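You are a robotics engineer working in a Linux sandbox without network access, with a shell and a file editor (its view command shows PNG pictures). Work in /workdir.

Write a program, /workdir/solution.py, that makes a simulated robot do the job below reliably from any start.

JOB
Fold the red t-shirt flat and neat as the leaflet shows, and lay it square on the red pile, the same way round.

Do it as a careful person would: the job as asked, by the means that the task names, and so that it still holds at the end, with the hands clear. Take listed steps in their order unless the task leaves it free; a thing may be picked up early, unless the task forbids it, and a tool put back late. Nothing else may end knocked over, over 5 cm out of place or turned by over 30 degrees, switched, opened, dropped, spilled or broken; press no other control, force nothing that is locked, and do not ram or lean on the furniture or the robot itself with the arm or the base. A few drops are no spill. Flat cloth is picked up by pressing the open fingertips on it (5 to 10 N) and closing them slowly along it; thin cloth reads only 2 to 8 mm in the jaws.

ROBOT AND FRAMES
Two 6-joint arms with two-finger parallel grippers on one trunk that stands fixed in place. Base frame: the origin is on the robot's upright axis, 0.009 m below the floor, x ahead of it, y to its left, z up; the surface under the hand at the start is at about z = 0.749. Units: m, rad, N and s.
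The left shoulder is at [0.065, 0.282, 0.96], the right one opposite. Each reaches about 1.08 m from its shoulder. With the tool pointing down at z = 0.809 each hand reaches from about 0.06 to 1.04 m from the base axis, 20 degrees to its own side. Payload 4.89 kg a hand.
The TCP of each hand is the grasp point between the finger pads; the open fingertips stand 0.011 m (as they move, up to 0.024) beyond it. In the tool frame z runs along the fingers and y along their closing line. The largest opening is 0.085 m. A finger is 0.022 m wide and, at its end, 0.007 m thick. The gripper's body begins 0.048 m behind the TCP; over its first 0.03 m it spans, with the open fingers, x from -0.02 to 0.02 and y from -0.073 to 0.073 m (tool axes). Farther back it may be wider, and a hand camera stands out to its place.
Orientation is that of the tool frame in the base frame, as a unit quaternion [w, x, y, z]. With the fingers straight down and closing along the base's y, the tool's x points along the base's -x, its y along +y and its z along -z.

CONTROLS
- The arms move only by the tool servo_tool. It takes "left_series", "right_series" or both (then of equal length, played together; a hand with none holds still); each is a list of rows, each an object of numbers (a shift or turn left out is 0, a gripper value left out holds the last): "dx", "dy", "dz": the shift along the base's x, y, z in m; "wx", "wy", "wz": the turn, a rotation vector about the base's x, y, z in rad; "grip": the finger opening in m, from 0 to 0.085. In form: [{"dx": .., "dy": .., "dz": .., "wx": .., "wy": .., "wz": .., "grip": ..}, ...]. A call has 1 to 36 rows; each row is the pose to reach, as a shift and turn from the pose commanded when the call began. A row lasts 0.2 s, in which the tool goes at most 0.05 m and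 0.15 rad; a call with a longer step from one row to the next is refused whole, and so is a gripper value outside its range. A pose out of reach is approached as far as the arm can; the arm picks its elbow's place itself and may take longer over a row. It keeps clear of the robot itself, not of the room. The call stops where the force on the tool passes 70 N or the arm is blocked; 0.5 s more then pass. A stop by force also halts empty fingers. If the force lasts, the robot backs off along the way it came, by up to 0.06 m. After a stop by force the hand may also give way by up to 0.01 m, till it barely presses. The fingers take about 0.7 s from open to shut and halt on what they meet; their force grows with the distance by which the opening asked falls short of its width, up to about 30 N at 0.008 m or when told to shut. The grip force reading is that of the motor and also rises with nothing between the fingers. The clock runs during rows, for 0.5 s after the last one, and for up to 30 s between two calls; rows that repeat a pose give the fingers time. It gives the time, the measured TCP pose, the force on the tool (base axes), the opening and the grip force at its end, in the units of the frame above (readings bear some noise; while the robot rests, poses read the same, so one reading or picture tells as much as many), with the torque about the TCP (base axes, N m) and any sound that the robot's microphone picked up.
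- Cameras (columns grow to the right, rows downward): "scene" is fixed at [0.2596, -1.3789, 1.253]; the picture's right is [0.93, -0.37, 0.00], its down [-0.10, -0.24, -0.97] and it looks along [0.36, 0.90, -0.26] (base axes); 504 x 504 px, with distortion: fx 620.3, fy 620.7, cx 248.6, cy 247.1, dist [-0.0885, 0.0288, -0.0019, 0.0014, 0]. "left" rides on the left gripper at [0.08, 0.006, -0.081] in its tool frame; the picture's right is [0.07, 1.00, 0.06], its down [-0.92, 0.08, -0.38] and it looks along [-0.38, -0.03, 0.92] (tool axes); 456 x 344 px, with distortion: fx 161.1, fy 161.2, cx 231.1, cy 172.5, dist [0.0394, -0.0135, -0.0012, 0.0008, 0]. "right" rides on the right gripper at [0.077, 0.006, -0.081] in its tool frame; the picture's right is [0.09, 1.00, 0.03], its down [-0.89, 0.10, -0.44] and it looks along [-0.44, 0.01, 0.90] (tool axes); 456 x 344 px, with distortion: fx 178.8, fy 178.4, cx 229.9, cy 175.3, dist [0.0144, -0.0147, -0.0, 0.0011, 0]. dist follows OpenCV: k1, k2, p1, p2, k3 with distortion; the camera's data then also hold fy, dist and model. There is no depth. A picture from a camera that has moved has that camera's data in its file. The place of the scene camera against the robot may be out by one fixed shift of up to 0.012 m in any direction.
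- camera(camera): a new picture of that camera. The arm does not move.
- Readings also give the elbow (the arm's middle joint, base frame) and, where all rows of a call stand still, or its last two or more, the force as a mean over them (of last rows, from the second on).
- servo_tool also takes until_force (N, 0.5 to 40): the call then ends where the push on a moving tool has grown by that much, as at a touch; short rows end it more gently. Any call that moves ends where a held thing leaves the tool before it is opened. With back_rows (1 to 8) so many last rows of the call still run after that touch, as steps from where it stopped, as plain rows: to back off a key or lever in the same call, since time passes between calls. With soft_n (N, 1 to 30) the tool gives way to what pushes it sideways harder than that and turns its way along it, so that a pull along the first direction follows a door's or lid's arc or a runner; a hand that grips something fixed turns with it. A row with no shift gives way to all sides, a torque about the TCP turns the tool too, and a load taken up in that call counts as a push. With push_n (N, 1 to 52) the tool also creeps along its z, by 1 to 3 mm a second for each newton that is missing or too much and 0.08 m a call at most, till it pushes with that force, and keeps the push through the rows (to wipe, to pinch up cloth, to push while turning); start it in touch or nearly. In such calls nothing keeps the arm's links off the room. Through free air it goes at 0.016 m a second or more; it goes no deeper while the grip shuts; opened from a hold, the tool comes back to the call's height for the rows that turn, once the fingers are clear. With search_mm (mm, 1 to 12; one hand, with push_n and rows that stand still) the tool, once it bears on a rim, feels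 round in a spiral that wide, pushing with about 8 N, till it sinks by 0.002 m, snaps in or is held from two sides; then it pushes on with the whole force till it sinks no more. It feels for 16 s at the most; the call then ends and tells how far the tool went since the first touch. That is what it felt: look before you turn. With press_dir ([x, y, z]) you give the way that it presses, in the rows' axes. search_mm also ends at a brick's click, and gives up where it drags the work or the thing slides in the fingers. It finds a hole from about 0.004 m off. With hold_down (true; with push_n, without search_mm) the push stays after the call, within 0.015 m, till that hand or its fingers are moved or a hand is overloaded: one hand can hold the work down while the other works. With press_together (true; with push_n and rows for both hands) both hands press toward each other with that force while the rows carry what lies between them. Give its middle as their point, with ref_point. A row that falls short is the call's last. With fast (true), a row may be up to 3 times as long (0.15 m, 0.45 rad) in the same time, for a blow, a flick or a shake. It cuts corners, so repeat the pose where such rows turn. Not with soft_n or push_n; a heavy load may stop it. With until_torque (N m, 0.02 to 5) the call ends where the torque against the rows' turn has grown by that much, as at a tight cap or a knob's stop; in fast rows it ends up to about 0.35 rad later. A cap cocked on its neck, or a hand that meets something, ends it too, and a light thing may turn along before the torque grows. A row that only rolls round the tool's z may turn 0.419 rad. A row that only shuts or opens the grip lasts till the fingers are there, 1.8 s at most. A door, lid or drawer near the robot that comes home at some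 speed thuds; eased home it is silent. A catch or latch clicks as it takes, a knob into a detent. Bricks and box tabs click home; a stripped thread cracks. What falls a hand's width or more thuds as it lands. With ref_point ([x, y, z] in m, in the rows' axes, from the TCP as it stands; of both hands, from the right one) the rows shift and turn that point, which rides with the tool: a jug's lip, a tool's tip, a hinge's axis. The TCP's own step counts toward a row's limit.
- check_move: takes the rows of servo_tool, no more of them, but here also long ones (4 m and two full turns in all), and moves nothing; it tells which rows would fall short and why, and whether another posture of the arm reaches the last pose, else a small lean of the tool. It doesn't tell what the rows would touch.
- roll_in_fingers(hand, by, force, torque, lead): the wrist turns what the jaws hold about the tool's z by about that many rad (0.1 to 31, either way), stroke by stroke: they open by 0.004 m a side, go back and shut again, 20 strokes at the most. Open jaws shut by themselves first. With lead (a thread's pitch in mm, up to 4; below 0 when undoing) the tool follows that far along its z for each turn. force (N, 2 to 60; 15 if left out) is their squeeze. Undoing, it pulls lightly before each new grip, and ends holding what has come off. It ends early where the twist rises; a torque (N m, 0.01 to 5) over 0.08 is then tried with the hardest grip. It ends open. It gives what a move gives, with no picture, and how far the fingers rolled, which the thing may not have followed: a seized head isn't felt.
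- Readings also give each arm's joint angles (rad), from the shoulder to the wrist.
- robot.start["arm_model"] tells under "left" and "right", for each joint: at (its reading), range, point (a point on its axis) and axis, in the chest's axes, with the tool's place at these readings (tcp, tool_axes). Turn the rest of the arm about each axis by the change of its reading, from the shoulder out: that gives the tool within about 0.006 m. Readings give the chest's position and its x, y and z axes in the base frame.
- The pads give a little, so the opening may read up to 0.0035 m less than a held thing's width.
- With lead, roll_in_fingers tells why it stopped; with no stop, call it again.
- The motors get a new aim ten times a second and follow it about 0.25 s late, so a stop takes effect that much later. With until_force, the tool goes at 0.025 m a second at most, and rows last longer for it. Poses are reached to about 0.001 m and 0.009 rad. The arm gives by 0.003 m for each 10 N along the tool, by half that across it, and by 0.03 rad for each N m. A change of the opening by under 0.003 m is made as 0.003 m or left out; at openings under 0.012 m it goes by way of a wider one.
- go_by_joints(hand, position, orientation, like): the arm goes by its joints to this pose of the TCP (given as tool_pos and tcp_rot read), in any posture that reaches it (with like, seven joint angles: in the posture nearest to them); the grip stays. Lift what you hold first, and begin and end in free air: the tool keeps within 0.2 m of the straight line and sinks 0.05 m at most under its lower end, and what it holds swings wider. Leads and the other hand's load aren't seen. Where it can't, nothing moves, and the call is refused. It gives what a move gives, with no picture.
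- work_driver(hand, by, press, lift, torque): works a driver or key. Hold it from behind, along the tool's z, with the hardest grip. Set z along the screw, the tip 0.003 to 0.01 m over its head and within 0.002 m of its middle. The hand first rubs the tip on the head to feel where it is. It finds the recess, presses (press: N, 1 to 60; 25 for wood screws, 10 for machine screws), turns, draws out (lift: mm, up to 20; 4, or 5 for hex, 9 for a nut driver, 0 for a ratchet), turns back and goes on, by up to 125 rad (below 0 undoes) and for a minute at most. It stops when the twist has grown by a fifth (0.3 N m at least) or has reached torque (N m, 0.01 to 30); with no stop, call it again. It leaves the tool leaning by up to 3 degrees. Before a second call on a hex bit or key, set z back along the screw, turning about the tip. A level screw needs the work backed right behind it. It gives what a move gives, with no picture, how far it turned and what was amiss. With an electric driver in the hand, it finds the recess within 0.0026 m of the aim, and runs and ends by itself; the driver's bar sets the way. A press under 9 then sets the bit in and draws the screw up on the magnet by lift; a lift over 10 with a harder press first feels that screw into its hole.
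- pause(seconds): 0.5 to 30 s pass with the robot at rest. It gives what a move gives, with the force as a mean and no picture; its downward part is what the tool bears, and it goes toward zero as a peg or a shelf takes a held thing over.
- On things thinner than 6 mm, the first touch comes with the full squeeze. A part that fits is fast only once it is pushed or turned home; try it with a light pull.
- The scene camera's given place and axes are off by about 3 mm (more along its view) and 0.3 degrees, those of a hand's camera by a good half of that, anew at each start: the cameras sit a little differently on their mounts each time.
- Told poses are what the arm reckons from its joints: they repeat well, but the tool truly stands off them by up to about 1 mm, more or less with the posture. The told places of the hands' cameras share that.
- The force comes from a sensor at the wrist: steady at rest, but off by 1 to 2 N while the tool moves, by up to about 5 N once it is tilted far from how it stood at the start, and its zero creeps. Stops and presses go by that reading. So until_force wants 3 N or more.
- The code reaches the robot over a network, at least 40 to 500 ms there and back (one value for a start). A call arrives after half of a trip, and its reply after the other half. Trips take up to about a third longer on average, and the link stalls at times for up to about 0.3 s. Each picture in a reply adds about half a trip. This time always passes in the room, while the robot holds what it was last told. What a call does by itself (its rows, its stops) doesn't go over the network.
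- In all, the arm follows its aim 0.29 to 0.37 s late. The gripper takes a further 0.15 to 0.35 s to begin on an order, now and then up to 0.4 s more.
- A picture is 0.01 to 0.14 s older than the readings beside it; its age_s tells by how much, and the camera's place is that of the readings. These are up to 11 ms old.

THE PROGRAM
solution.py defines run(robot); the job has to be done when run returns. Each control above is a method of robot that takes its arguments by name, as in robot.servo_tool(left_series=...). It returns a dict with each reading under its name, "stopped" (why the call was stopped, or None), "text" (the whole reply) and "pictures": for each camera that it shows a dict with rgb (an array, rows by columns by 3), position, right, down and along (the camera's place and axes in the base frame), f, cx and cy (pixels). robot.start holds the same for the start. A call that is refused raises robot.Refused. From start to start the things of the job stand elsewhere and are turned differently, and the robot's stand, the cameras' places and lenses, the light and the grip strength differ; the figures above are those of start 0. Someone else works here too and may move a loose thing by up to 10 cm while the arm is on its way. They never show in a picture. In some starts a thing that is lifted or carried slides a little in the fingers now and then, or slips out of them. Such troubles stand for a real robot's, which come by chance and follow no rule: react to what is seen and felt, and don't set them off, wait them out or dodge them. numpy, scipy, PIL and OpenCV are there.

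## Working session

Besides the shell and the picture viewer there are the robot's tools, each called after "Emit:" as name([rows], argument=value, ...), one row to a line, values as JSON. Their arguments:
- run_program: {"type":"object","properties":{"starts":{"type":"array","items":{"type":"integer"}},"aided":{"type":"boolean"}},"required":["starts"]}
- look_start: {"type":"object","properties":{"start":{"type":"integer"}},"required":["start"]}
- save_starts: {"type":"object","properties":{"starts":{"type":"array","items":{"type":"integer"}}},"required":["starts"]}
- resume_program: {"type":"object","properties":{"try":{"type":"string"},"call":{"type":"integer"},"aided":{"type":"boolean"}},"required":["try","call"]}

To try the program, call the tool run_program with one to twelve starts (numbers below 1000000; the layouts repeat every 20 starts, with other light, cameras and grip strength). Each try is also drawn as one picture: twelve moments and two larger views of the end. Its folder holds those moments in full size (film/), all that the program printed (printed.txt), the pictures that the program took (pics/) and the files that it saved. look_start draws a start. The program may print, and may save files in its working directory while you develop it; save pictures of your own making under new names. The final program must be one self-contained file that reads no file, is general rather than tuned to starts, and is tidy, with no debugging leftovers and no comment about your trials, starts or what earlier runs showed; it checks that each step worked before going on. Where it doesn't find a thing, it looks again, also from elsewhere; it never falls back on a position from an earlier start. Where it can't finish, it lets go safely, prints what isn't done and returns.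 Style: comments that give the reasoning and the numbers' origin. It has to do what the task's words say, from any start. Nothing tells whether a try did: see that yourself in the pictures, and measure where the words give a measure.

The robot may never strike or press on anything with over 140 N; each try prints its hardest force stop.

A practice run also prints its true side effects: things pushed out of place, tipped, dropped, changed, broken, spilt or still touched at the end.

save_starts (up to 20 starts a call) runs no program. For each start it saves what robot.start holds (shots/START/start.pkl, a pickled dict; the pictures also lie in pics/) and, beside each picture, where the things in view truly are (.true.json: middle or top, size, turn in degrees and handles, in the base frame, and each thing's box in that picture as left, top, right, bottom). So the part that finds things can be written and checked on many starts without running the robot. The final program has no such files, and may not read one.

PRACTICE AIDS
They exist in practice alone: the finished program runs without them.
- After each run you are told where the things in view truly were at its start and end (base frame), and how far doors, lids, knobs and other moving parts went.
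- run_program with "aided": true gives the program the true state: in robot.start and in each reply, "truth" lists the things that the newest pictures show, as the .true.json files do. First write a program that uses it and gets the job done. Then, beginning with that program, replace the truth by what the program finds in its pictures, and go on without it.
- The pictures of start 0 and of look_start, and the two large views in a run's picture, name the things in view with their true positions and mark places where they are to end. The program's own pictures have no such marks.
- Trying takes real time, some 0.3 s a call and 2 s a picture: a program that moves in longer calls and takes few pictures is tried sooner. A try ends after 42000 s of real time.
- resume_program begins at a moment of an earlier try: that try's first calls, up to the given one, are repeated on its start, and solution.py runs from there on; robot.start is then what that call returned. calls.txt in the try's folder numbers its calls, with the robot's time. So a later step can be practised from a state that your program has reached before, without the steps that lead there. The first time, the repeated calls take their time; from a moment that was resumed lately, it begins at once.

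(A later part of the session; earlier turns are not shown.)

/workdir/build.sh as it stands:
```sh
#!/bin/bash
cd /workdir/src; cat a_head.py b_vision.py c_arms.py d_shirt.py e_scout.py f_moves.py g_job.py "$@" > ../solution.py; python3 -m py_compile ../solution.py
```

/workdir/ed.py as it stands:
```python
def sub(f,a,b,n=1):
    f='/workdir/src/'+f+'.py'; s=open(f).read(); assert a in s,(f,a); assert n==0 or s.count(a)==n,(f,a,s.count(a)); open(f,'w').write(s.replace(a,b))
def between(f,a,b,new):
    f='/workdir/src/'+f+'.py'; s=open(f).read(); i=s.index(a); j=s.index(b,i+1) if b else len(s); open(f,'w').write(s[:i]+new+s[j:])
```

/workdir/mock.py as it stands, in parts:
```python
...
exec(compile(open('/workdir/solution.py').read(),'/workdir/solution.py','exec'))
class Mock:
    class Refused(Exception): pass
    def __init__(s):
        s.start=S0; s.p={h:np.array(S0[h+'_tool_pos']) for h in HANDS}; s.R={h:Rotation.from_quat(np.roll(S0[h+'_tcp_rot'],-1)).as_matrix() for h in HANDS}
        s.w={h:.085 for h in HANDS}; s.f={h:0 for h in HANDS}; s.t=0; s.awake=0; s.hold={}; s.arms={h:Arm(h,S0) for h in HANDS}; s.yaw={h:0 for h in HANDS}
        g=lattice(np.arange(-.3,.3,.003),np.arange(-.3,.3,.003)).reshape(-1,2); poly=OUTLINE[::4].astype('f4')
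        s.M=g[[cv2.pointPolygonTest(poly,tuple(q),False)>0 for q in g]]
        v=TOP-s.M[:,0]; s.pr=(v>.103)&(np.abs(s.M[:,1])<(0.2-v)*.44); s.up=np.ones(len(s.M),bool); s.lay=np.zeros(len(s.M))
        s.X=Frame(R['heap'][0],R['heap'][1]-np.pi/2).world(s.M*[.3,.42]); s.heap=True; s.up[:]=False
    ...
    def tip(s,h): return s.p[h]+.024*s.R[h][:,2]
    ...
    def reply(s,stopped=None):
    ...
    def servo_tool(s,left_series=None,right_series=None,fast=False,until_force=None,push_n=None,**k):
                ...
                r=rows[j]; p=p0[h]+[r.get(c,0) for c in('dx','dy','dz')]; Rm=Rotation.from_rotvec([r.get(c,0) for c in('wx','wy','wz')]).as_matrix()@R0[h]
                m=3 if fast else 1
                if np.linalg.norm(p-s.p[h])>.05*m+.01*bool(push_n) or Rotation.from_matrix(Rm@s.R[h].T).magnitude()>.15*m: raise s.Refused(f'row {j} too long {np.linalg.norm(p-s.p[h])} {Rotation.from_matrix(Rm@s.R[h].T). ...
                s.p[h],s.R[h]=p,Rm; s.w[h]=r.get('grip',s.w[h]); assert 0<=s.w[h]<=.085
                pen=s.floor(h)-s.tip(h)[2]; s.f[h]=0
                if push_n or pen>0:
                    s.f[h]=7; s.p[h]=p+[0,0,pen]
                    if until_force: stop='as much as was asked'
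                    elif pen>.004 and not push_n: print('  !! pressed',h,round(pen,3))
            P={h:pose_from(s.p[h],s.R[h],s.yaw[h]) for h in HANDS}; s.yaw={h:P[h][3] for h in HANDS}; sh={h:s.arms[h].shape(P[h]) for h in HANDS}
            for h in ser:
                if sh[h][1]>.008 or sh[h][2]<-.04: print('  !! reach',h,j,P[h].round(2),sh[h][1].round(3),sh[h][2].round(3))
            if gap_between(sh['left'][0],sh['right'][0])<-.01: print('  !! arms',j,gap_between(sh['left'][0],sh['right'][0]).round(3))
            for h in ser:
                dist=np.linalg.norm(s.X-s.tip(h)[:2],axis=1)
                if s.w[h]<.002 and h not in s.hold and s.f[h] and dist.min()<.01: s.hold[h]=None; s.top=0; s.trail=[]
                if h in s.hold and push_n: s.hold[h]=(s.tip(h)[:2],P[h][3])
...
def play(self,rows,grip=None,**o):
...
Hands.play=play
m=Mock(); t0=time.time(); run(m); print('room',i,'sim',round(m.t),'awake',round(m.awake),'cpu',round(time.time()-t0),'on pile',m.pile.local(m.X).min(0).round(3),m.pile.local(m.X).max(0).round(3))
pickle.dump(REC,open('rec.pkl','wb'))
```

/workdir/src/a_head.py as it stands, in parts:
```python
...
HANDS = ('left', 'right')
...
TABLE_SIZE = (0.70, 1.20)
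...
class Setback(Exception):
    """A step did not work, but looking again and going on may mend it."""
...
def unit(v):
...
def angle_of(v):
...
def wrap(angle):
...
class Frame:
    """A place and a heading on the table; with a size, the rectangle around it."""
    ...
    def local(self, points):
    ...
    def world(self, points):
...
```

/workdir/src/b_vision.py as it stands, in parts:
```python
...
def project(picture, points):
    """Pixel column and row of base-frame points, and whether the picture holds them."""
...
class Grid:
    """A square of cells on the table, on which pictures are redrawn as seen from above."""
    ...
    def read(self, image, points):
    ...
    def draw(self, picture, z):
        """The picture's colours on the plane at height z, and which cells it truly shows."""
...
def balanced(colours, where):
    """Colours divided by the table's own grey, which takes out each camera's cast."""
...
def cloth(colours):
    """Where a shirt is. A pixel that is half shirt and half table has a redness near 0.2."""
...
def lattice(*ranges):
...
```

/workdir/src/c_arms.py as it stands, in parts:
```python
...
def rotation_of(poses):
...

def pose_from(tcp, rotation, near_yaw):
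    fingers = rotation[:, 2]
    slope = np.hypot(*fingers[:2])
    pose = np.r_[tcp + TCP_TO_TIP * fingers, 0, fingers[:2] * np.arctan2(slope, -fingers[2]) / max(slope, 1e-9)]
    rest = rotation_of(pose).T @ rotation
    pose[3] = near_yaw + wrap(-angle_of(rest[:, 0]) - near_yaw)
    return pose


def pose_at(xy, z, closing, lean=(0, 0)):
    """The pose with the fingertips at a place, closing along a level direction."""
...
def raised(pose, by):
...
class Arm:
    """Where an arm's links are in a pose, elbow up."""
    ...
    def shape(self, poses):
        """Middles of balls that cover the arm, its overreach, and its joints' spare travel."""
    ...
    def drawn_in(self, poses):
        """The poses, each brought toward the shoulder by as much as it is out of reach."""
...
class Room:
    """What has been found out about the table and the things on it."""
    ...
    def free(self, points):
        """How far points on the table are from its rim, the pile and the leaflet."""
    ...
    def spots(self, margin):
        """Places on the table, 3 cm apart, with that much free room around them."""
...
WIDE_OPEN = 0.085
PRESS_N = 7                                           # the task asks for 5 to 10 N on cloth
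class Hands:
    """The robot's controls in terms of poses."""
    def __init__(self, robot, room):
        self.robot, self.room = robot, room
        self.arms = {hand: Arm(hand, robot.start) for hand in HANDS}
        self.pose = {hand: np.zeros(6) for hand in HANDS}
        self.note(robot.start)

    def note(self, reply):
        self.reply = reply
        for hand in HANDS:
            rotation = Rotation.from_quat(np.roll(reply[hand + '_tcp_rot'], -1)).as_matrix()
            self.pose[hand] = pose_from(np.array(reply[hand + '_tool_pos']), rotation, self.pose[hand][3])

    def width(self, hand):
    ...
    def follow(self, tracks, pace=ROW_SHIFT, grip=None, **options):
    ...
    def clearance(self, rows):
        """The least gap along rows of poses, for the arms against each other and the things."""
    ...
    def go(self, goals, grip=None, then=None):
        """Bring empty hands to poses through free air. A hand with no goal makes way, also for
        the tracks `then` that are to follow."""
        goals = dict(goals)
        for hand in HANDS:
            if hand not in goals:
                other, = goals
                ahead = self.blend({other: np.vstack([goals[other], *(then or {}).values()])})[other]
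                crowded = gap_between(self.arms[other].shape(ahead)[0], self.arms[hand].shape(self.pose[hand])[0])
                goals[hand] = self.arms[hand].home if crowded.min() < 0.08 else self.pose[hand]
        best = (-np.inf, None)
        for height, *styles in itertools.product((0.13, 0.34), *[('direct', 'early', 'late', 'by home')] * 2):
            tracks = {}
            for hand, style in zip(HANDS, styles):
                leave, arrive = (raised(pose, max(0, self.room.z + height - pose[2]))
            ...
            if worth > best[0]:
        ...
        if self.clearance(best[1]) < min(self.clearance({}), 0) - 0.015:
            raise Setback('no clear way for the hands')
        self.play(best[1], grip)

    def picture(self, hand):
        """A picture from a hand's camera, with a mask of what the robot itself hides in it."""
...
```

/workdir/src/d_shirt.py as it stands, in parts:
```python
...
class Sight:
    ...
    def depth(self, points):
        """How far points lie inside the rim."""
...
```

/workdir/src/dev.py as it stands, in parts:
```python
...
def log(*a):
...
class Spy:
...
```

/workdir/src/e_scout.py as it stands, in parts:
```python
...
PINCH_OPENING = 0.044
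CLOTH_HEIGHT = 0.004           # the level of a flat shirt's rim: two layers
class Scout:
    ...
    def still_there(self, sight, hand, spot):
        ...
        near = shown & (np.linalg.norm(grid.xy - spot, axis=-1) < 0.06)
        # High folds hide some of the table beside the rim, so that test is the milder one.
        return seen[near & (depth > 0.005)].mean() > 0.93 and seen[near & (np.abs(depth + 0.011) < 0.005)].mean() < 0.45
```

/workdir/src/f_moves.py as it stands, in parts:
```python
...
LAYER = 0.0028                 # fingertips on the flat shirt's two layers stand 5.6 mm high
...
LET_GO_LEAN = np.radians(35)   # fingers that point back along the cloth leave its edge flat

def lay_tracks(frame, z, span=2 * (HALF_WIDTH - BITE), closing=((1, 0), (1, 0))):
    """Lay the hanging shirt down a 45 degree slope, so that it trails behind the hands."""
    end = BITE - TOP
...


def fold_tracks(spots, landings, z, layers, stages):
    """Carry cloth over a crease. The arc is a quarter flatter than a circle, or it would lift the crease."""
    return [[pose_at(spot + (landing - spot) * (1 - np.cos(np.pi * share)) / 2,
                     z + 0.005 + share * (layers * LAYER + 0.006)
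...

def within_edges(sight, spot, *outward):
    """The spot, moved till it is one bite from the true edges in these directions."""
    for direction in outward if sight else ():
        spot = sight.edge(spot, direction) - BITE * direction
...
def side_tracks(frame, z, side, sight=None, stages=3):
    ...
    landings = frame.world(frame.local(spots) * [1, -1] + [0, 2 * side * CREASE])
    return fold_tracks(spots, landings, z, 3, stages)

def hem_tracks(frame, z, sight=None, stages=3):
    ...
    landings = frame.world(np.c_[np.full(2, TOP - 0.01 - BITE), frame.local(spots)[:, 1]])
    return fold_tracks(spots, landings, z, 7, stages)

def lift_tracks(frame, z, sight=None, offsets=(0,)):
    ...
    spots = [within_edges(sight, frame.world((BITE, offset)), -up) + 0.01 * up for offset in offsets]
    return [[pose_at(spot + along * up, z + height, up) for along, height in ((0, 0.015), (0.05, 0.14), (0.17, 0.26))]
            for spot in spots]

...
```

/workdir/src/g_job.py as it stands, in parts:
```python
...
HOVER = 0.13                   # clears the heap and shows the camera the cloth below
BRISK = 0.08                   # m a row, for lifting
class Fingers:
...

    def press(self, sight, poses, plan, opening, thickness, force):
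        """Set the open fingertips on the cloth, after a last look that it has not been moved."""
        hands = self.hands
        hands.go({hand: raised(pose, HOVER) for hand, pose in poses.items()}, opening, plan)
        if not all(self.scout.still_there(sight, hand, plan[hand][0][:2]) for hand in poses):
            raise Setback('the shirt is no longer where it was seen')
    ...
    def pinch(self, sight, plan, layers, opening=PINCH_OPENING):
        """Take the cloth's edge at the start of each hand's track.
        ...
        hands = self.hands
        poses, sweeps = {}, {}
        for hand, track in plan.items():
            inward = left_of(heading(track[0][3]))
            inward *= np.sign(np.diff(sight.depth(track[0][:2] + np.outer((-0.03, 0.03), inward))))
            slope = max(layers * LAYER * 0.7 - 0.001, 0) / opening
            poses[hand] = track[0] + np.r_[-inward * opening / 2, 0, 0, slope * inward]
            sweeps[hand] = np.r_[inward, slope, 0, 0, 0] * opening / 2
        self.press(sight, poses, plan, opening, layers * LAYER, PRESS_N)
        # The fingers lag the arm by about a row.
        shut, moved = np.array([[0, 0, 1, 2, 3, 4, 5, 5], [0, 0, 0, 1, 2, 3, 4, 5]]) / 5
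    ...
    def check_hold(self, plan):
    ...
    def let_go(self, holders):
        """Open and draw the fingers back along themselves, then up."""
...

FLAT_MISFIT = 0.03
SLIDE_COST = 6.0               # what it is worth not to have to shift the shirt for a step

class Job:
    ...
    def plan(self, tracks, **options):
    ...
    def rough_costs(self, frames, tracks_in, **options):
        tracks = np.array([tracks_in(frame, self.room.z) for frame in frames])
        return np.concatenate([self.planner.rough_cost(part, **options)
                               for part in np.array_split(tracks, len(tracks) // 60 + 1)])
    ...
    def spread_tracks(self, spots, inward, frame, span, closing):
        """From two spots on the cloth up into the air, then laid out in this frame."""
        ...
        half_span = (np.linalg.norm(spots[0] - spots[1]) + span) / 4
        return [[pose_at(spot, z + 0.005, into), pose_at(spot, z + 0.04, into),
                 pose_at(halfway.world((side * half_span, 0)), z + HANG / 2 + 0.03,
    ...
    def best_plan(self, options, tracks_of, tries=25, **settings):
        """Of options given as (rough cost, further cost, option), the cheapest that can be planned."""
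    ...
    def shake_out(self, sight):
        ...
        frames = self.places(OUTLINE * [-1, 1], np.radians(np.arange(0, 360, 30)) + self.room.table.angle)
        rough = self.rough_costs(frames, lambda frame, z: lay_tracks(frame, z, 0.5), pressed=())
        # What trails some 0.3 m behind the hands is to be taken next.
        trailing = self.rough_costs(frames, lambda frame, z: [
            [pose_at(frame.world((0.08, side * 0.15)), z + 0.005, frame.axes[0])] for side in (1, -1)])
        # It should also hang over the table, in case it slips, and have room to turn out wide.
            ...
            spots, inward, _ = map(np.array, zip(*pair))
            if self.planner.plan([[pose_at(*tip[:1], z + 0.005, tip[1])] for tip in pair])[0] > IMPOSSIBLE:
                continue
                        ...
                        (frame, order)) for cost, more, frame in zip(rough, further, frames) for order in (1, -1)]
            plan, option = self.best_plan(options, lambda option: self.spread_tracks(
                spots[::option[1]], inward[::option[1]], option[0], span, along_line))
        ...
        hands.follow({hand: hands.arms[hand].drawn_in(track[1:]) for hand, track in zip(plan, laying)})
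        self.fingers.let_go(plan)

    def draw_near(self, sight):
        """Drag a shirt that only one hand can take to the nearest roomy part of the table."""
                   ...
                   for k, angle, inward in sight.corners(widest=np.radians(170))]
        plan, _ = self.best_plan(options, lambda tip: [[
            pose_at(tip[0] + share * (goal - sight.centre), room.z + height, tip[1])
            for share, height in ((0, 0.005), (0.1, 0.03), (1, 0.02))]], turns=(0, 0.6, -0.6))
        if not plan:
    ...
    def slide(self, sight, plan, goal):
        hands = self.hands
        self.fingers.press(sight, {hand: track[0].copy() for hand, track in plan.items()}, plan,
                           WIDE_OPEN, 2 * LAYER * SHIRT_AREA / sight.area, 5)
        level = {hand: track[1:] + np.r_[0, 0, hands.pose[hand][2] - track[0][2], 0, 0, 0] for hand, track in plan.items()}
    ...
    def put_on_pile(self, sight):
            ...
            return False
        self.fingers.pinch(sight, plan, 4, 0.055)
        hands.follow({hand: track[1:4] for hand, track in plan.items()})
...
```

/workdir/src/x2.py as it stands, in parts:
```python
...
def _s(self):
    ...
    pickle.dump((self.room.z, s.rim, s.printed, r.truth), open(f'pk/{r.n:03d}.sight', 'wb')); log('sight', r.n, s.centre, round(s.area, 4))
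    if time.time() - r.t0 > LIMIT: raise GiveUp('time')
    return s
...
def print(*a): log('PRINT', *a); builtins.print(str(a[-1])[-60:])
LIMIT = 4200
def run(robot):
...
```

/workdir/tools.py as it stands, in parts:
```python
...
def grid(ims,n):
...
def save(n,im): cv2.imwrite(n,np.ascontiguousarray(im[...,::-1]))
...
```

```bash
cd /workdir && python3 - <<'E'
from ed import *
sub('c_arms','''            self.pose[hand] = pose_from(np.array(reply[hand + '_tool_pos']), rotation, self.pose[hand][3])
''','''            # Of the yaws a whole turn apart, only one lies within the last joint's range.
            pose = pose_from(np.array(reply[hand + '_tool_pos']), rotation)
            poses = pose + np.outer((0, 1, -1), (0, 0, 0, 2 * np.pi, 0, 0))
            self.pose[hand] = poses[self.arms[hand].shape(poses)[2].argmax()]
''')
sub('c_arms','def pose_from(tcp, rotation, near_yaw):','def pose_from(tcp, rotation):')
sub('c_arms','near_yaw + wrap(-angle_of(rest[:, 0]) - near_yaw)','-angle_of(rest[:, 0])')
sub('c_arms','self.pose = {hand: np.zeros(6) for hand in HANDS}','self.pose = {}')
sub('e_scout','''        # High folds hide some of the table beside the rim, so that test is the milder one.
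        return seen[near & (depth > 0.005)].mean() > 0.93 and seen[near & (np.abs(depth + 0.011) < 0.005)].mean() < 0.45
''','''        inside, beside = seen[near & (depth > 0.005)], seen[near & (np.abs(depth + 0.011) < 0.005)]
        log('still', inside.mean().round(2), beside.sum() / max(beside.size, 1))
        # High folds hide some of the table beside the rim, so that test is the milder one.
        return inside.sum() >= 0.9 * inside.size and beside.sum() <= 0.75 * beside.size
''')
sub('f_moves','''def lay_tracks(''','''def pinch_pose(spot, z, inward, layers=2, opening=PINCH_OPENING):
    """Open fingers with one tip on a spot of the cloth. They lean so that the other tip,
    beyond the cloth's edge, is just clear of the table."""
    slope = (SLOPE_SHARE * layers * LAYER) / opening
    return pose_at(spot - inward * opening / 2, z + 0.005, inward, slope * inward)


def lay_tracks(''')
sub('f_moves','HANG = ','SLOPE_SHARE = 0.55\nHANG = ')
between('f_moves','    return [[pose_at(spot + (landing','\n\ndef within_edges','''    return [[pinch_pose(spot, z, unit(landing - spot), layers)]
            + [pose_at(spot + (landing - spot) * (1 - np.cos(np.pi * share)) / 2,
                       z + 0.005 + share * (2 * layers * LAYER + 0.003)
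                       + 0.375 * np.linalg.norm(landing - spot) * np.sin(np.pi * share),
                       landing - spot, share * LET_GO_LEAN * unit(spot - landing))
               for share in np.linspace(0, 1, stages)[1:]] for spot, landing in zip(spots, landings)]
''')
sub('f_moves','z, 3, stages','z, 2, stages'); sub('f_moves','z, 7, stages','z, 4, stages')
sub('f_moves','''[[pose_at(spot + along * up, z + height, up) for along, height in ((0, 0.015), (0.05, 0.14), (0.17, 0.26))]
''','''[[pinch_pose(spot, z, up, 4, PINCH_OPENING + 0.01)]
            + [pose_at(spot + along * up, z + height, up) for along, height in ((0.04, 0.13), (0.14, 0.25))]
''')
between('g_job','        poses, sweeps = {}, {}','        # The fingers lag','''        sweeps = {}
        for hand, track in plan.items():
            closing = rotation_of(track[0])[:, 1]
            inward = np.sign(np.diff(sight.depth(track[0][:2] + np.outer((-0.02, 0.02), closing[:2]))))
            sweeps[hand] = np.r_[inward * closing * opening / 2, 0, 0, 0]
        self.press(sight, plan, opening, layers * LAYER, PRESS_N)
''')
sub('g_job','def press(self, sight, poses, plan,','def press(self, sight, plan,')
sub('g_job','''        hands.go({hand: raised(pose, HOVER)''','''        poses = {hand: track[0].copy() for hand, track in plan.items()}
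        hands.go({hand: raised(pose, HOVER)''')
sub('g_job','''self.fingers.press(sight, {hand: track[0].copy() for hand, track in plan.items()}, plan,
                           WIDE_OPEN''','self.fingers.press(sight, plan, WIDE_OPEN')
sub('g_job','[[pose_at(spot, z + 0.005, into), pose_at','[[pinch_pose(spot, z, into), pose_at')
sub('g_job','pose_at(*tip[:1], z + 0.005, tip[1])','pinch_pose(tip[0], z, tip[1])')
sub('g_job','[pose_at(frame.world((0.08, side * 0.15)), z + 0.005, frame.axes[0])]','[pinch_pose(frame.world((0.08, side * 0.17)), z, -frame.axes[0])]')
sub('g_job','''lambda tip: [[
            pose_at(''','''lambda tip: [[pinch_pose(tip[0], room.z, tip[1])] + [
            pose_at(''')
sub('g_job','((0, 0.005), (0.1, 0.03), (1, 0.02))]], turns=(0, 0.6, -0.6))','((0.1, 0.03), (1, 0.02))]], turns=(0, 0.5, -0.5))')
sub('g_job','plan, 4, 0.055)','plan, 4, PINCH_OPENING + 0.01)')
s=open('mock.py').read()
s=s.replace("print('  !!","warn('  !!").replace("class Mock:","""SEEN=set()
def warn(*a):
    f=sys._getframe(2); n=[]
    while f: n.append(f.f_code.co_name); f=f.f_back
    k=(a[0],*[x for x in n if x not in('servo_tool','play','follow','g')][:3])
    if k not in SEEN: SEEN.add(k); builtins.print(*a,*k[1:])
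class Mock:""").replace("run(m); print(","print=log\nrun(m); builtins.print(")
open('mock.py','w').write(s)
sub('x2',"    if time.time() - r.t0 > LIMIT:","    self.count = getattr(self, 'count', 0) + 1\n    if time.time() - r.t0 > LIMIT or self.count > 14:")
E
cat > mockall.sh <<'E'
export OMP_NUM_THREADS=1 OPENBLAS_NUM_THREADS=1; cd /workdir
echo "$@" | xargs -n1 -P2 sh -c 'timeout 500 python3 mock.py $0 > mk/$0.out 2>&1'
for i in "$@"; do tail -5 mk/$i.out | cut -c1-200; echo '   ' $(grep '>>' mk/m_start$i/log.txt | cut -d' ' -f2 | cut -c1-9) $(grep -m1 'fit ((), F' mk/m_start$i/log.txt|cut -c16-); grep -h 'Trying\|Not done' mk/m_start$i/log.txt | sort | uniq -c | head -3|cut -c1-150; done
E
chmod +x mockall.sh; ./build.sh dev.py x2.py; ./mockall.sh 2 8 1 10
```

```text
    r = s.r.servo_tool(**k); s.n += 1
  File "/workdir/mock.py", line 46, in servo_tool
    P={h:pose_from(s.p[h],s.R[h],s.yaw[h]) for h in HANDS}; s.yaw={h:P[h][3] for h in HANDS}; sh={h:s.arms[h].shape(P[h]) for h in HANDS}
         ~~~~~~~~~^^^^^^^^^^^^^^^^^^^^^^^^
TypeError: pose_from() takes 2 positional arguments but 3 were given
   
    r = s.r.servo_tool(**k); s.n += 1
  File "/workdir/mock.py", line 46, in servo_tool
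    P={h:pose_from(s.p[h],s.R[h],s.yaw[h]) for h in HANDS}; s.yaw={h:P[h][3] for h in HANDS}; sh={h:s.arms[h].shape(P[h]) for h in HANDS}
         ~~~~~~~~~^^^^^^^^^^^^^^^^^^^^^^^^
TypeError: pose_from() takes 2 positional arguments but 3 were given
   
    r = s.r.servo_tool(**k); s.n += 1
  File "/workdir/mock.py", line 46, in servo_tool
    P={h:pose_from(s.p[h],s.R[h],s.yaw[h]) for h in HANDS}; s.yaw={h:P[h][3] for h in HANDS}; sh={h:s.arms[h].shape(P[h]) for h in HANDS}
         ~~~~~~~~~^^^^^^^^^^^^^^^^^^^^^^^^
TypeError: pose_from() takes 2 positional arguments but 3 were given
   
    r = s.r.servo_tool(**k); s.n += 1
  File "/workdir/mock.py", line 46, in servo_tool
    P={h:pose_from(s.p[h],s.R[h],s.yaw[h]) for h in HANDS}; s.yaw={h:P[h][3] for h in HANDS}; sh={h:s.arms[h].shape(P[h]) for h in HANDS}
         ~~~~~~~~~^^^^^^^^^^^^^^^^^^^^^^^^
TypeError: pose_from() takes 2 positional arguments but 3 were given
   
```

```bash
cd /workdir && python3 - <<'E'
s=open('mock.py').read()
s=s.replace("pose_from(","pf(").replace("SEEN=set()","SEEN=set()\ndef pf(p,R,y):\n    q=pose_from(p,R); q[3]=y+wrap(q[3]-y); return q")
open('mock.py','w').write(s)
from ed import *
sub('c_arms',"            raise Setback('no clear way","            log('noway', self.pose, goals, self.clearance(best[1]), self.clearance(goals))\n            raise Setback('no clear way")
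E
./build.sh dev.py x2.py; ./mockall.sh 2 8 1 10; grep -h -m1 noway mk/m_start{1,10}/log.txt
```

```text
  !! arms 9 -0.016 shake_out step do
room 2 sim 190 awake 75 cpu 27 on pile [-0.116 -0.103] [0.118 0.104]
    shake_out lay_by_he fold_side fold_side fold_hem put_on_pi 0.007 [0.552 0.07 ] 195.2
room 8 sim 195 awake 76 cpu 22 on pile [-0.118 -0.104] [0.117 0.103]
    shake_out lay_by_he fold_side fold_side fold_hem put_on_pi 0.008 [0.598 0.024] 76.4
room 1 sim 253 awake 32 cpu 30 on pile [-0.032  0.279] [0.446 0.807]
    shake_out put_down shake_out lay_by_he fold_side put_down fold_side put_down fold_side put_down fold_side put_down fold_side put_down fold_side put_down fold_side put_down fold_side put_down fold_side put_down fold_side put_down fold_side put_down 0.007 [0.728 0.144] 193.0
      1 Not done time
     11 Trying again: no clear way for the hands
      1 Trying again: the shirt is no longer where it was seen
  !! arms 6 -0.017 shake_out step do
room 10 sim 275 awake 89 cpu 48 on pile [-0.12  -0.104] [0.115 0.104]
    shake_out put_down shake_out lay_by_he fold_side fold_side bring_wit fold_side fold_hem bring_wit fold_hem put_on_pi 0.008 [0.618 0.274] 145.5
      1 Trying again: the shirt is no longer where it was seen
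noway {'left': array([ 0.48,  0.45,  1.13,  0.  , -0.  ,  0.  ]), 'right': array([ 0.768, -0.056,  1.182, -0.371, -0.01 ,  0.393])} {'left': array([ 0.892,  0.353,  0.876,  0.227,  0.016, -0.068]), 'right': array([ 0.553,  0.368,  0.876,  0.227,  0.288, -0.005])} -0.017223576031601392 -0.017223576031601392
```

```bash
cd /workdir && grep -h still mk/m_start{1,10}/log.txt | head -5; python3 - <<'E'
from ed import *
sub('g_job','''        hands.go({hand: raised(pose, HOVER) for hand, pose in poses.items()}, opening, plan)
''','''        _, above = self.scout.planner.plan([[raised(pose, HOVER)] for pose in poses.values()],
                                           pressed=(), orders=[tuple(plan)], held=True)
        hands.go({hand: track[0] for hand, track in above.items()}, opening, plan)
''')
between('g_job','            plan, option = self.best_plan(options, lambda option: self.spread_tracks(','        self.fingers.let_go(plan)\n\n    def draw_near','''            plan, option = self.best_plan(options, lambda option: [
                narrow[:4] + wide for narrow, wide in zip(
                    self.spread_tracks(spots[::option[1]], inward[::option[1]], option[0], span, along_line),
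                    lay_tracks(option[0], z, WIDEST_HOLD, along_line))])
            if plan:
                break
        else:
            return self.draw_near(sight)
        self.frame = option[0]
        self.fingers.pinch(sight, plan, 3)
        self.scout.shirt_at = self.frame.centre
        hands.follow({hand: track[1:4] for hand, track in plan.items()}, [0.02, BRISK, BRISK])
        self.fingers.check_hold(plan)
        hands.follow({hand: track[4:5] for hand, track in plan.items()}, 0.005, until_force=4)
        # The cloth takes about 130 N a metre, so 24 mm less leaves 1 N of pull.
        span = np.linalg.norm((hands.pose['left'] - hands.pose['right'])[:2]) - 0.024
        nearer = np.r_[self.frame.axes[1] * (WIDEST_HOLD - span) / 2, 0, 0, 0, 0]
        hands.follow({hand: hands.arms[hand].drawn_in(track[4:] - side * nearer)
                      for side, (hand, track) in zip((1, -1), plan.items())})
''')
sub('g_job','lay_tracks(frame, z, 0.5)','lay_tracks(frame, z, WIDEST_HOLD)')
sub('g_job','FLAT_MISFIT = 0.03\n','FLAT_MISFIT = 0.045\nWIDEST_HOLD = 0.56             # from a cuff to the far corner of the hem, less the bites\n')
sub('g_job','''            for frame in frames]
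        along_line''','''            + 2 * abs(frame.axes[1] @ unit(frame.centre)) for frame in frames]
        along_line''')
E
./build.sh dev.py x2.py; ./mockall.sh 2 8 1 12 16 4
```

```text
still 0.0 0.0
still 1.0 0.0
still 1.0 0.0
still 1.0 0.0
still 1.0 0.0
room 2 sim 190 awake 75 cpu 26 on pile [-0.118 -0.103] [0.116 0.103]
    shake_out lay_by_he fold_side fold_side fold_hem put_on_pi 0.007 [0.552 0.07 ] 193.9
room 8 sim 196 awake 76 cpu 23 on pile [-0.116 -0.103] [0.118 0.103]
    shake_out lay_by_he fold_side fold_side fold_hem put_on_pi 0.007 [0.598 0.024] 76.2
room 1 sim 245 awake 82 cpu 36 on pile [-0.119 -0.103] [0.115 0.103]
    shake_out put_down shake_out lay_by_he fold_side fold_side fold_hem bring_wit fold_hem put_on_pi 0.008 [0.727 0.114] 191.2
      1 Trying again: the shirt is no longer where it was seen
room 12 sim 195 awake 75 cpu 38 on pile [-0.117 -0.103] [0.117 0.104]
    shake_out lay_by_he fold_side fold_side fold_hem put_on_pi 0.008 [0.588 0.033] 189.1
room 16 sim 198 awake 76 cpu 25 on pile [-0.118 -0.103] [0.116 0.103]
    shake_out lay_by_he fold_side fold_side fold_hem put_on_pi 0.008 [0.604 0.069] 186.2
room 4 sim 201 awake 74 cpu 45 on pile [-0.12  -0.103] [0.114 0.103]
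    shake_out lay_by_he fold_side fold_side fold_hem put_on_pi 0.008 [0.518 0.083] 184.8
```

```bash
cd /workdir && python3 - <<'E'
from ed import *
between('e_scout','        grid = Grid(spot, 0.2','        near = shown','''        grid = Grid(spot, 0.3, 0.002)
        colours, shown = grid.draw(self.hands.picture(hand), self.room.z + CLOTH_HEIGHT)
        depth = sight.grid.read(sight.depths, grid.xy)
        bare = shown & (depth < 0) & (self.room.free(grid.xy) > 0)
        if bare.sum() < 1000:
            return True        # the other hand is in the way, and its own camera will tell
        seen = cloth(balanced(colours, bare))
''')
E
cat > src/x3.py <<'E'
def run(robot):
    robot=Spy(robot); room=Room(); hands=Hands(robot,room)
    R=pickle.load(open('/workdir/rooms.pkl','rb'))[START]; z=R['z']
    for name,rows,w in pickle.load(open(f'/workdir/mk/m_start{START}/rec.pkl','rb')):
        if 'sight_pile' in name or ('look' in name and robot.n): 
            continue
        rows={h:v.copy() for h,v in rows.items()}
        for v in rows.values(): v[:,2]=np.maximum(v[:,2],z+0.15)
        try:
            if name.startswith('go'): hands.go({h:v[-1] for h,v in rows.items()})
            else: hands.follow(rows,0.09)
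        except Setback as e: log('FAIL',name,e,hands.reply['text'][-300:].replace('\n','|')); print(name,e)
    hands.go({h:hands.arms[h].home for h in HANDS})
    p=pose_at((R['heap'][0][0]-.05,R['heap'][0][1]+.3),z+.012,(0,1),(.4,0)); hands.go({'left':p},.044)
    for k in range(3): hands.play({'left':np.array([hands.pose['left']]*3)},push_n=7,press_dir=[0,0,-1])
    shut, moved = np.array([[0, 0, 1, 2, 3, 4, 5, 5], [0, 0, 0, 1, 2, 3, 4, 5]]) / 5
    hands.play({'left':hands.pose['left']+np.outer(moved,[0,.022,0,0,0,0])},.044*(1-shut),push_n=7,press_dir=[0,0,-1])
    hands.follow({'left':[raised(p,.1)]})
E
./build.sh dev.py x3.py
```

```text
(no output)
```

Emit:
run_program(starts=[1,2,8], aided=true)

```text
start 1: the program ran to its end; ended at 138 s after 53 calls; force stops 0; side effects: none; picture: runs/012_start1/film.png
truly, at the start (base frame, m): red t-shirt middle [0.685, -0.056, 0.77], its own corners (two of the hem, then the upper outer ends) [[0.608, -0.034, 0.742], [0.673, -0.084, 0.744], [0.671, -0.141, 0.741], [0.631, 0.035, 0.741]], the middle of its top edge [0.784, -0.082, 0.749], 18% lying open; folded red t-shirt middle [0.613, -0.433, 0.792], turned -81.0 degrees; folded red t-shirt middle [0.62, -0.434, 0.771], turned -80.0 degrees; folded red t-shirt middle [0.625, -0.427, 0.75], turned -83.0 degrees
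truly, at the end (base frame, m): red t-shirt middle [0.685, -0.056, 0.77], its own corners (two of the hem, then the upper outer ends) [[0.608, -0.034, 0.742], [0.673, -0.084, 0.744], [0.671, -0.141, 0.741], [0.631, 0.035, 0.741]], the middle of its top edge [0.784, -0.082, 0.749], 18% lying open; folded red t-shirt middle [0.613, -0.433, 0.792], turned -81.0 degrees; folded red t-shirt middle [0.62, -0.434, 0.771], turned -80.0 degrees; folded red t-shirt middle [0.625, -0.427, 0.75], turned -83.0 degrees
follow/shake_out a hand fell short by 0.068 m
follow/let_go a hand fell short by 0.030 m
follow/let_go a hand fell short by 0.026 m
follow/press stopped in row 3 (left hand): the arm was blocked (arm near the other arm); the commanded pose is now the measured one
pinch/fold a hand fell short by 0.022 m
follow/fold a hand fell short by 0.257 m

start 2: the program ran to its end; ended at 122 s after 46 calls; force stops 0; side effects: none; picture: runs/012_start2/film.png
truly, at the start (base frame, m): red t-shirt middle [0.557, 0.053, 0.762], its own corners (two of the hem, then the upper outer ends) [[0.477, 0.062, 0.733], [0.55, 0.023, 0.736], [0.557, -0.034, 0.733], [0.489, 0.133, 0.733]], the middle of its top edge [0.658, 0.042, 0.741], 18% lying open; shirt leaflet middle [0.795, -0.409, 0.864], turned -91.0 degrees
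truly, at the end (base frame, m): red t-shirt middle [0.557, 0.053, 0.762], its own corners (two of the hem, then the upper outer ends) [[0.477, 0.062, 0.733], [0.55, 0.023, 0.736], [0.557, -0.034, 0.733], [0.489, 0.133, 0.733]], the middle of its top edge [0.658, 0.042, 0.741], 18% lying open; folded red t-shirt middle [0.499, -0.547, 0.784], turned -99.0 degrees; folded red t-shirt middle [0.501, -0.56, 0.763], turned -98.0 degrees; folded red t-shirt middle [0.507, -0.556, 0.742], turned -100.0 degrees
follow/lay_by_hem stopped in row 10 (left hand): the arm was blocked (forearm on something outside); the commanded pose is now the measured one

start 8: the program ran to its end; ended at 115 s after 46 calls; force stops 0; side effects: none; picture: runs/012_start8/film.png
truly, at the start (base frame, m): red t-shirt middle [0.624, 0.07, 0.765], its own corners (two of the hem, then the upper outer ends) [[0.544, 0.059, 0.737], [0.625, 0.039, 0.74], [0.646, -0.014, 0.736], [0.539, 0.131, 0.736]], the middle of its top edge [0.725, 0.085, 0.745], 18% lying open; folded red t-shirt middle [0.632, -0.452, 0.787], turned -72.0 degrees; shirt leaflet middle [0.913, -0.302, 0.868], turned -91.0 degrees; folded red t-shirt middle [0.639, -0.453, 0.766], turned -71.0 degrees; folded red t-shirt middle [0.643, -0.444, 0.746], turned -74.0 degrees
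truly, at the end (base frame, m): red t-shirt middle [0.624, 0.07, 0.765], its own corners (two of the hem, then the upper outer ends) [[0.544, 0.059, 0.737], [0.625, 0.039, 0.74], [0.646, -0.014, 0.736], [0.539, 0.131, 0.736]], the middle of its top edge [0.725, 0.085, 0.745], 18% lying open; folded red t-shirt middle [0.632, -0.452, 0.787], turned -72.0 degrees; folded red t-shirt middle [0.639, -0.453, 0.766], turned -71.0 degrees; folded red t-shirt middle [0.643, -0.444, 0.746], turned -74.0 degrees
follow/let_go a hand fell short by 0.017 m
pinch/fold a hand fell short by 0.022 m
```

```bash
cd /workdir; grep -h FAIL runs/012_*/log.txt | cut -c1-400 | head -8; awk '{print $4,$5}' runs/012_start2/log.txt | tr '\n' ' '; tail -5 runs/012_start2/log.txt
```

```text
FAIL follow/shake_out a hand fell short by 0.068 m t 3 at its end (1 is at the shoulder); short by 0.01 m and 0.017 rad)|left joints allow a turn about the tool's z of: [2.793, -3.142]|right joints allow a turn about the tool's z of: [2.618, -3.316]|chest position: [-0.0001, -0.0, 0.96]|chest axes: [[1.0, 0.0, 0.0], [0.0, 1.0, 0.0], [0.0, 0.0, 1.0]]
FAIL follow/let_go a hand fell short by 0.030 m  3 at its end (1 is at the shoulder); short by 0.013 m and 0.035 rad)|left joints allow a turn about the tool's z of: [2.793, -3.142]|right joints allow a turn about the tool's z of: [2.618, -3.316]|chest position: [-0.0001, -0.0, 0.96]|chest axes: [[1.0, 0.0, 0.0], [0.0, 1.0, 0.0], [0.0, 0.0, 1.0]]
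FAIL follow/let_go a hand fell short by 0.026 m .0, 0.553, 2.264, 1.855, 1.679]|right_elbow: [0.4221, -0.267, 1.1231]|left joints allow a turn about the tool's z of: [1.571, -4.363]|right joints allow a turn about the tool's z of: [1.222, -4.712]|chest position: [-0.0001, -0.0, 0.96]|chest axes: [[1.0, 0.0, 0.0], [0.0, 1.0, 0.0], [0.0, 0.0, 1.0]]
FAIL follow/press stopped in row 3 (left hand): the arm was blocked (arm near the other arm); the commanded pose is now the measured one ow a turn about the tool's z of: [2.269, -3.665]|chest position: [0.0004, 0.0004, 0.96]|chest axes: [[1.0, 0.0, -0.0005], [0.0, 1.0, -0.0004], [0.0005, 0.0004, 1.0]]|stops so far: 1|stopped in row 3 (left hand): the arm was blocked (arm near the other arm); the c
FAIL pinch/fold a hand fell short by 0.022 m ther arm; short by 0.003 m and 0.122 rad)|left joints allow a turn about the tool's z of: [3.142, -2.793]|right joints allow a turn about the tool's z of: [2.269, -3.665]|chest position: [0.0, 0.0001, 0.96]|chest axes: [[1.0, 0.0, -0.0002], [0.0, 1.0, -0.0001], [0.0002, 0.0001, 1.0]]|stops so far: 1
FAIL follow/fold a hand fell short by 0.257 m 2, 1.599, 0.639]|right_elbow: [0.307, -0.1409, 1.164]|left joints allow a turn about the tool's z of: [3.142, -2.793]|right joints allow a turn about the tool's z of: [2.269, -3.665]|chest position: [-0.0001, -0.0, 0.96]|chest axes: [[1.0, 0.0, 0.0], [0.0, 1.0, 0.0], [0.0, 0.0, 1.0]]|stops so far: 1
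FAIL follow/lay_by_hem stopped in row 10 (left hand): the arm was blocked (forearm on something outside); the commanded pose is now the measured one 0.0007, -0.0022, 0.9599]|chest axes: [[1.0, -0.0002, 0.0008], [0.0002, 1.0, 0.0026], [-0.0008, -0.0026, 1.0]]|hardest press of base, trunk or arm so far: 93 N|stops so far: 1|stopped in row 10 (left hand): the arm was blocked (forearm on something out
FAIL follow/let_go a hand fell short by 0.017 m 0, 2.283, 2.222, 1.269, 0.414]|right_elbow: [0.0411, -0.416, 1.385]|left joints allow a turn about the tool's z of: [3.491, -2.443]|right joints allow a turn about the tool's z of: [2.618, -3.316]|chest position: [-0.0, -0.0001, 0.9599]|chest axes: [[1.0, 0.0, 0.0], [0.0, 1.0, 0.0], [0.0, 0.0, 1.0]]
+1.8] run +1.5] run +2.3] run +3.1] run +1.2] run +4.6] run +1.8] run +1.8] run +2.4] run +2.9] run in row +4.6] run +1.8] run +1.7] run +2.5] run +3.3] run +1.8] run +1.8] run +2.4] run +3.2] run +1.8] run +1.8] run +1.4] run +2.4] run +4.4] run +1.8] run +1.8] run +1.4] run +2.4] run +2.6] run +4.2] run +3.6] run +1.8] run +1.4] run +1.4] run +1.4] run +3.4] run +1.5] run #42 [92 t=114.2 +1.4] run l:[0.498 0.353 0.76] F[0.8 0.1 0.9] w0.0441 g0.0 
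#43 [93 t=115.6 +1.4] run l:[0.498 0.353 0.756] F[-0.8 0.5 5.0] w0.0441 g0.0 
#44 [95 t=117.0 +1.4] run l:[0.498 0.353 0.756] F[-0.4 0.4 6.5] w0.0441 g0.0 
#45 [97 t=120.4 +3.4] run l:[0.498 0.375 0.758] F[0.3 0.6 7.1] w0.0 g16.4 
#46 [99 t=121.9 +1.5] run l:[0.497 0.352 0.864] F[0.8 0.1 0.3] w0.0 g17.1 
```

```bash
cd /workdir && grep -h -B2 FAIL runs/012_*/log.txt | grep -v FAIL | cut -c1-150 | sed 's/F\[[^]]*\] w[0-9.]* g[0-9.]*//g'; python3 - <<'E'
import pickle,numpy as np
np.set_printoptions(precision=2,suppress=True)
S=pickle.load(open('shots/2/start.pkl','rb'))
for h in ('left','right'): print(S['arm_model'][h]['range'])
for n,r,w in pickle.load(open('mk/m_start2/rec.pkl','rb')):
    if 'lay_by' in n: print(r['left'][[0,4,-2,-1]]); break
for n,r,w in pickle.load(open('mk/m_start1/rec.pkl','rb')):
    if 'shake' in n: print(r['left'][-1],r['right'][-1])
E
ls runs/012_start2/film; head -c 600 runs/012_start2/calls.txt
```

```text
#9 [21 t=25.0 +1.0] run l:[0.431 0.416 1.268]  r:[0.416 -0.049 1.268]  
#10 [24 t=29.5 +4.5] run l:[0.89 0.387 0.914]  r:[0.84 -0.056 0.914]  
#11 [26 t=30.6 +1.1] run l:[0.911 0.386 0.915]  r:[0.86 -0.058 0.913]  
--
#16 [38 t=46.2 +4.6] run l:[0.901 0.304 0.915]  r:[0.948 0.008 0.911]  
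#17 [39 t=47.2 +1.0] run l:[0.902 0.304 0.914]  r:[0.948 0.007 0.912]  
#19 [43 t=52.3 +1.1] run l:[0.891 0.32 0.916]  r:[0.554 0.342 0.914]  row 3 (left hand): the 
#20 [44 t=53.3 +1.0] run l:[0.892 0.32 0.915]  r:[0.555 0.344 0.914]  
#21 [45 t=54.2 +0.9] run l:[0.894 0.315 0.915]  r:[0.563 0.314 0.916]  
--
#12 [26 t=32.3 +2.4] run l:[0.61 0.257 0.906]  r:[0.468 0.02 0.906]  
#13 [28 t=35.2 +2.9] run l:[0.248 0.149 1.242]  r:[0.31 -0.143 1.237]  row 10 (left hand): the
--
#14 [30 t=37.5 +4.5] run l:[0.692 -0.216 0.909]  r:[0.403 -0.151 0.909]  
#15 [31 t=38.3 +0.8] run l:[0.691 -0.216 0.908]  r:[0.403 -0.15 0.909]  
#17 [37 t=45.3 +1.8] run l:[0.878 0.078 0.91]  r:[0.715 -0.218 0.91]  
#18 [37 t=46.2 +0.9] run l:[0.878 0.078 0.91]  r:[0.714 -0.218 0.91]  
[[-2.96706, 2.96706], [-1.65806, 1.95477], [0.0, 0.0], [0.03491, 2.86234], [-1.15192, 4.76475], [-2.96706, 2.96706], [-3.05433, 3.05433]]
[[-2.96706, 2.96706], [-1.65806, 1.95477], [0.0, 0.0], [0.03491, 2.86234], [-1.15192, 4.76475], [-2.96706, 2.96706], [-3.05433, 3.05433]]
[[ 0.59  0.27  0.73 -2.11  0.06 -0.04]
 [ 0.6   0.26  0.73 -2.11  0.06 -0.04]
 [ 0.61  0.26  0.74 -2.11  0.06 -0.04]
 [ 0.61  0.26  0.74 -2.11  0.06 -0.04]]
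[ 0.7   0.03  0.74 -0.01 -0.   -0.07] [ 0.73 -0.13  0.74  0.39 -0.03  0.06]
[ 0.43  0.35  1.24 -0.03  0.    0.  ] [ 0.42  0.02  1.24 -0.03  0.    0.  ]
[ 0.43  0.42  1.24 -0.03  0.   -0.  ] [ 0.41 -0.05  1.24 -0.03 -0.    0.  ]
[ 0.93  0.39  0.76 -0.03  0.01  0.01] [ 0.91 -0.06  0.76 -0.03  0.01  0.01]
00_0s.png
01_13s.png
02_28s.png
03_35s.png
04_48s.png
05_59s.png
06_71s.png
07_83s.png
08_95s.png
09_103s.png
10_116s.png
11_122s.png
1 3.2 s servo_tool
2 7.7 s servo_tool
3 9.5 s servo_tool
4 11.0 s servo_tool
5 13.3 s servo_tool
6 16.4 s servo_tool
7 17.6 s servo_tool
8 22.2 s servo_tool
9 24.0 s servo_tool
10 28.1 s servo_tool
11 29.9 s servo_tool
12 32.3 s servo_tool
13 35.2 s servo_tool
14 39.8 s servo_tool
15 41.6 s servo_tool
16 45.8 s servo_tool
17 47.5 s servo_tool
18 50.0 s servo_tool
19 53.3 s servo_tool
20 55.1 s servo_tool
21 57.6 s servo_tool
22 59.4 s servo_tool
23 61.8 s servo_tool
24 65.0 s servo_tool
25 66.8 s servo_tool
26 70.9 s servo_tool
27 72.7 s servo_tool
28 74.1 s servo_tool
29 76.5 s servo_tool
30 
```

View /workdir/runs/012_start2/film.png

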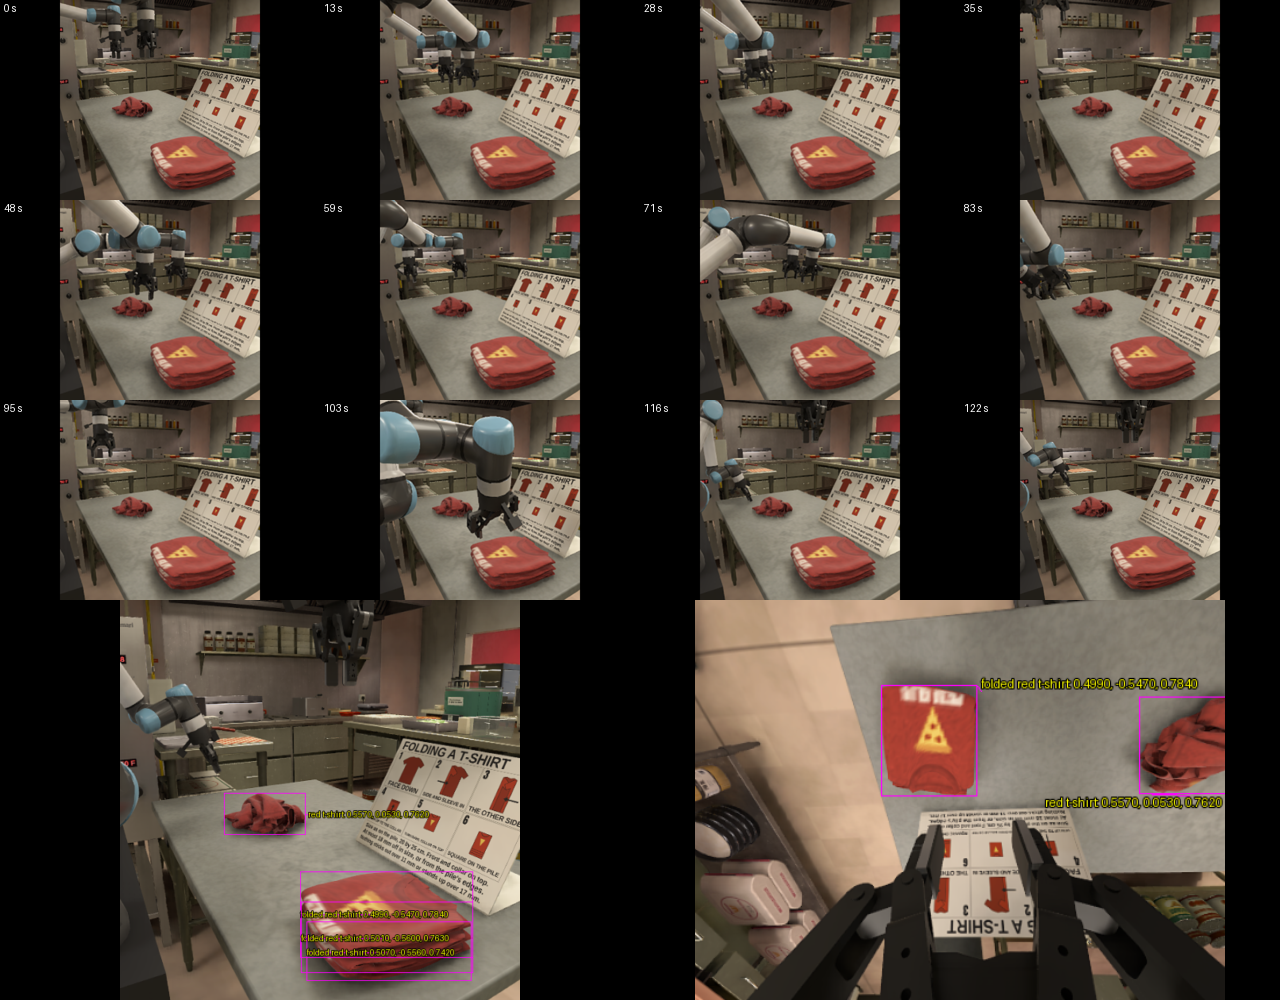

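```bash
cd /workdir && cat > env.py <<'E'
import pickle,sys,glob,tools,json
exec(''.join(open(f'/workdir/src/{n}.py').read() for n in ('a_head','b_vision','c_arms','d_shirt','e_scout','f_moves')))
np.set_printoptions(precision=3,suppress=True,linewidth=200)
S0=pickle.load(open('/workdir/shots/2/start.pkl','rb')); arms={h:Arm(h,S0) for h in HANDS}; ROOMS=pickle.load(open('/workdir/rooms.pkl','rb'))
L=lambda f:pickle.load(open(f,'rb'))
log=print
E
python3 - <<'E'
exec(open('env.py').read())
for n,r,w in L('mk/m_start2/rec.pkl'):
    if n=='follow/lay_by_hem': p=r['left'][-1]; break
b=arms['left'].shape(p)[0]; print(p,b[2:5]); T=Frame(*ROOMS[2]['table']); print(T.local(b[2:5]))
for i in ROOMS: T=Frame(*ROOMS[i]['table']); print(i,T.local(np.array([0.,0])).round(2),end='; ')
ims=[]
for i,f in ((7,'002_left'),(19,'002_left'),(1,'017_right'),(1,'002_left')):
    p=L(f'runs/011_start{i}/pk/{f}.pkl'); T=Frame(*ROOMS[i]['table'],TABLE_SIZE)
    xs=np.arange(.6,-1.4,-.005); ys=np.arange(1.4,-.6,-.005)
    u,v,ok=project(p,np.dstack([T.world(lattice(xs,ys)),np.full((400,400),0.005)]))
    im=cv2.remap(p['rgb'],u.astype('f4'),v.astype('f4'),1)*ok[...,None]; im=(255*(im/255)**.6).astype('u1'); im[20::100,::4]=255; im[::4,80::100]=255; ims.append(im)
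    ims.append(np.ascontiguousarray((255*(p['rgb'][::-1,::-1]/255)**.6).astype('u1')))
tools.save('v/a.png',tools.grid(ims,4))
E
```

```text
[ 0.231  0.146  1.235 -1.328  0.     0.   ] [[-0.154  0.401  1.351]
 [-0.08   0.513  1.351]
 [-0.004  0.463  1.388]]
[[-0.787  0.5  ]
 [-0.715  0.613]
 [-0.638  0.565]]
1 [-0.8  0.1]; 2 [-0.63  0.1 ]; 4 [-0.6   0.14]; 6 [-0.82 -0.06]; 7 [-0.86 -0.21]; 8 [-0.68  0.07]; 10 [-0.64 -0.08]; 12 [-0.66  0.15]; 13 [-0.79  0.05]; 16 [-0.68  0.15]; 18 [-0.72 -0.56]; 19 [-1.05  0.03]; 
```

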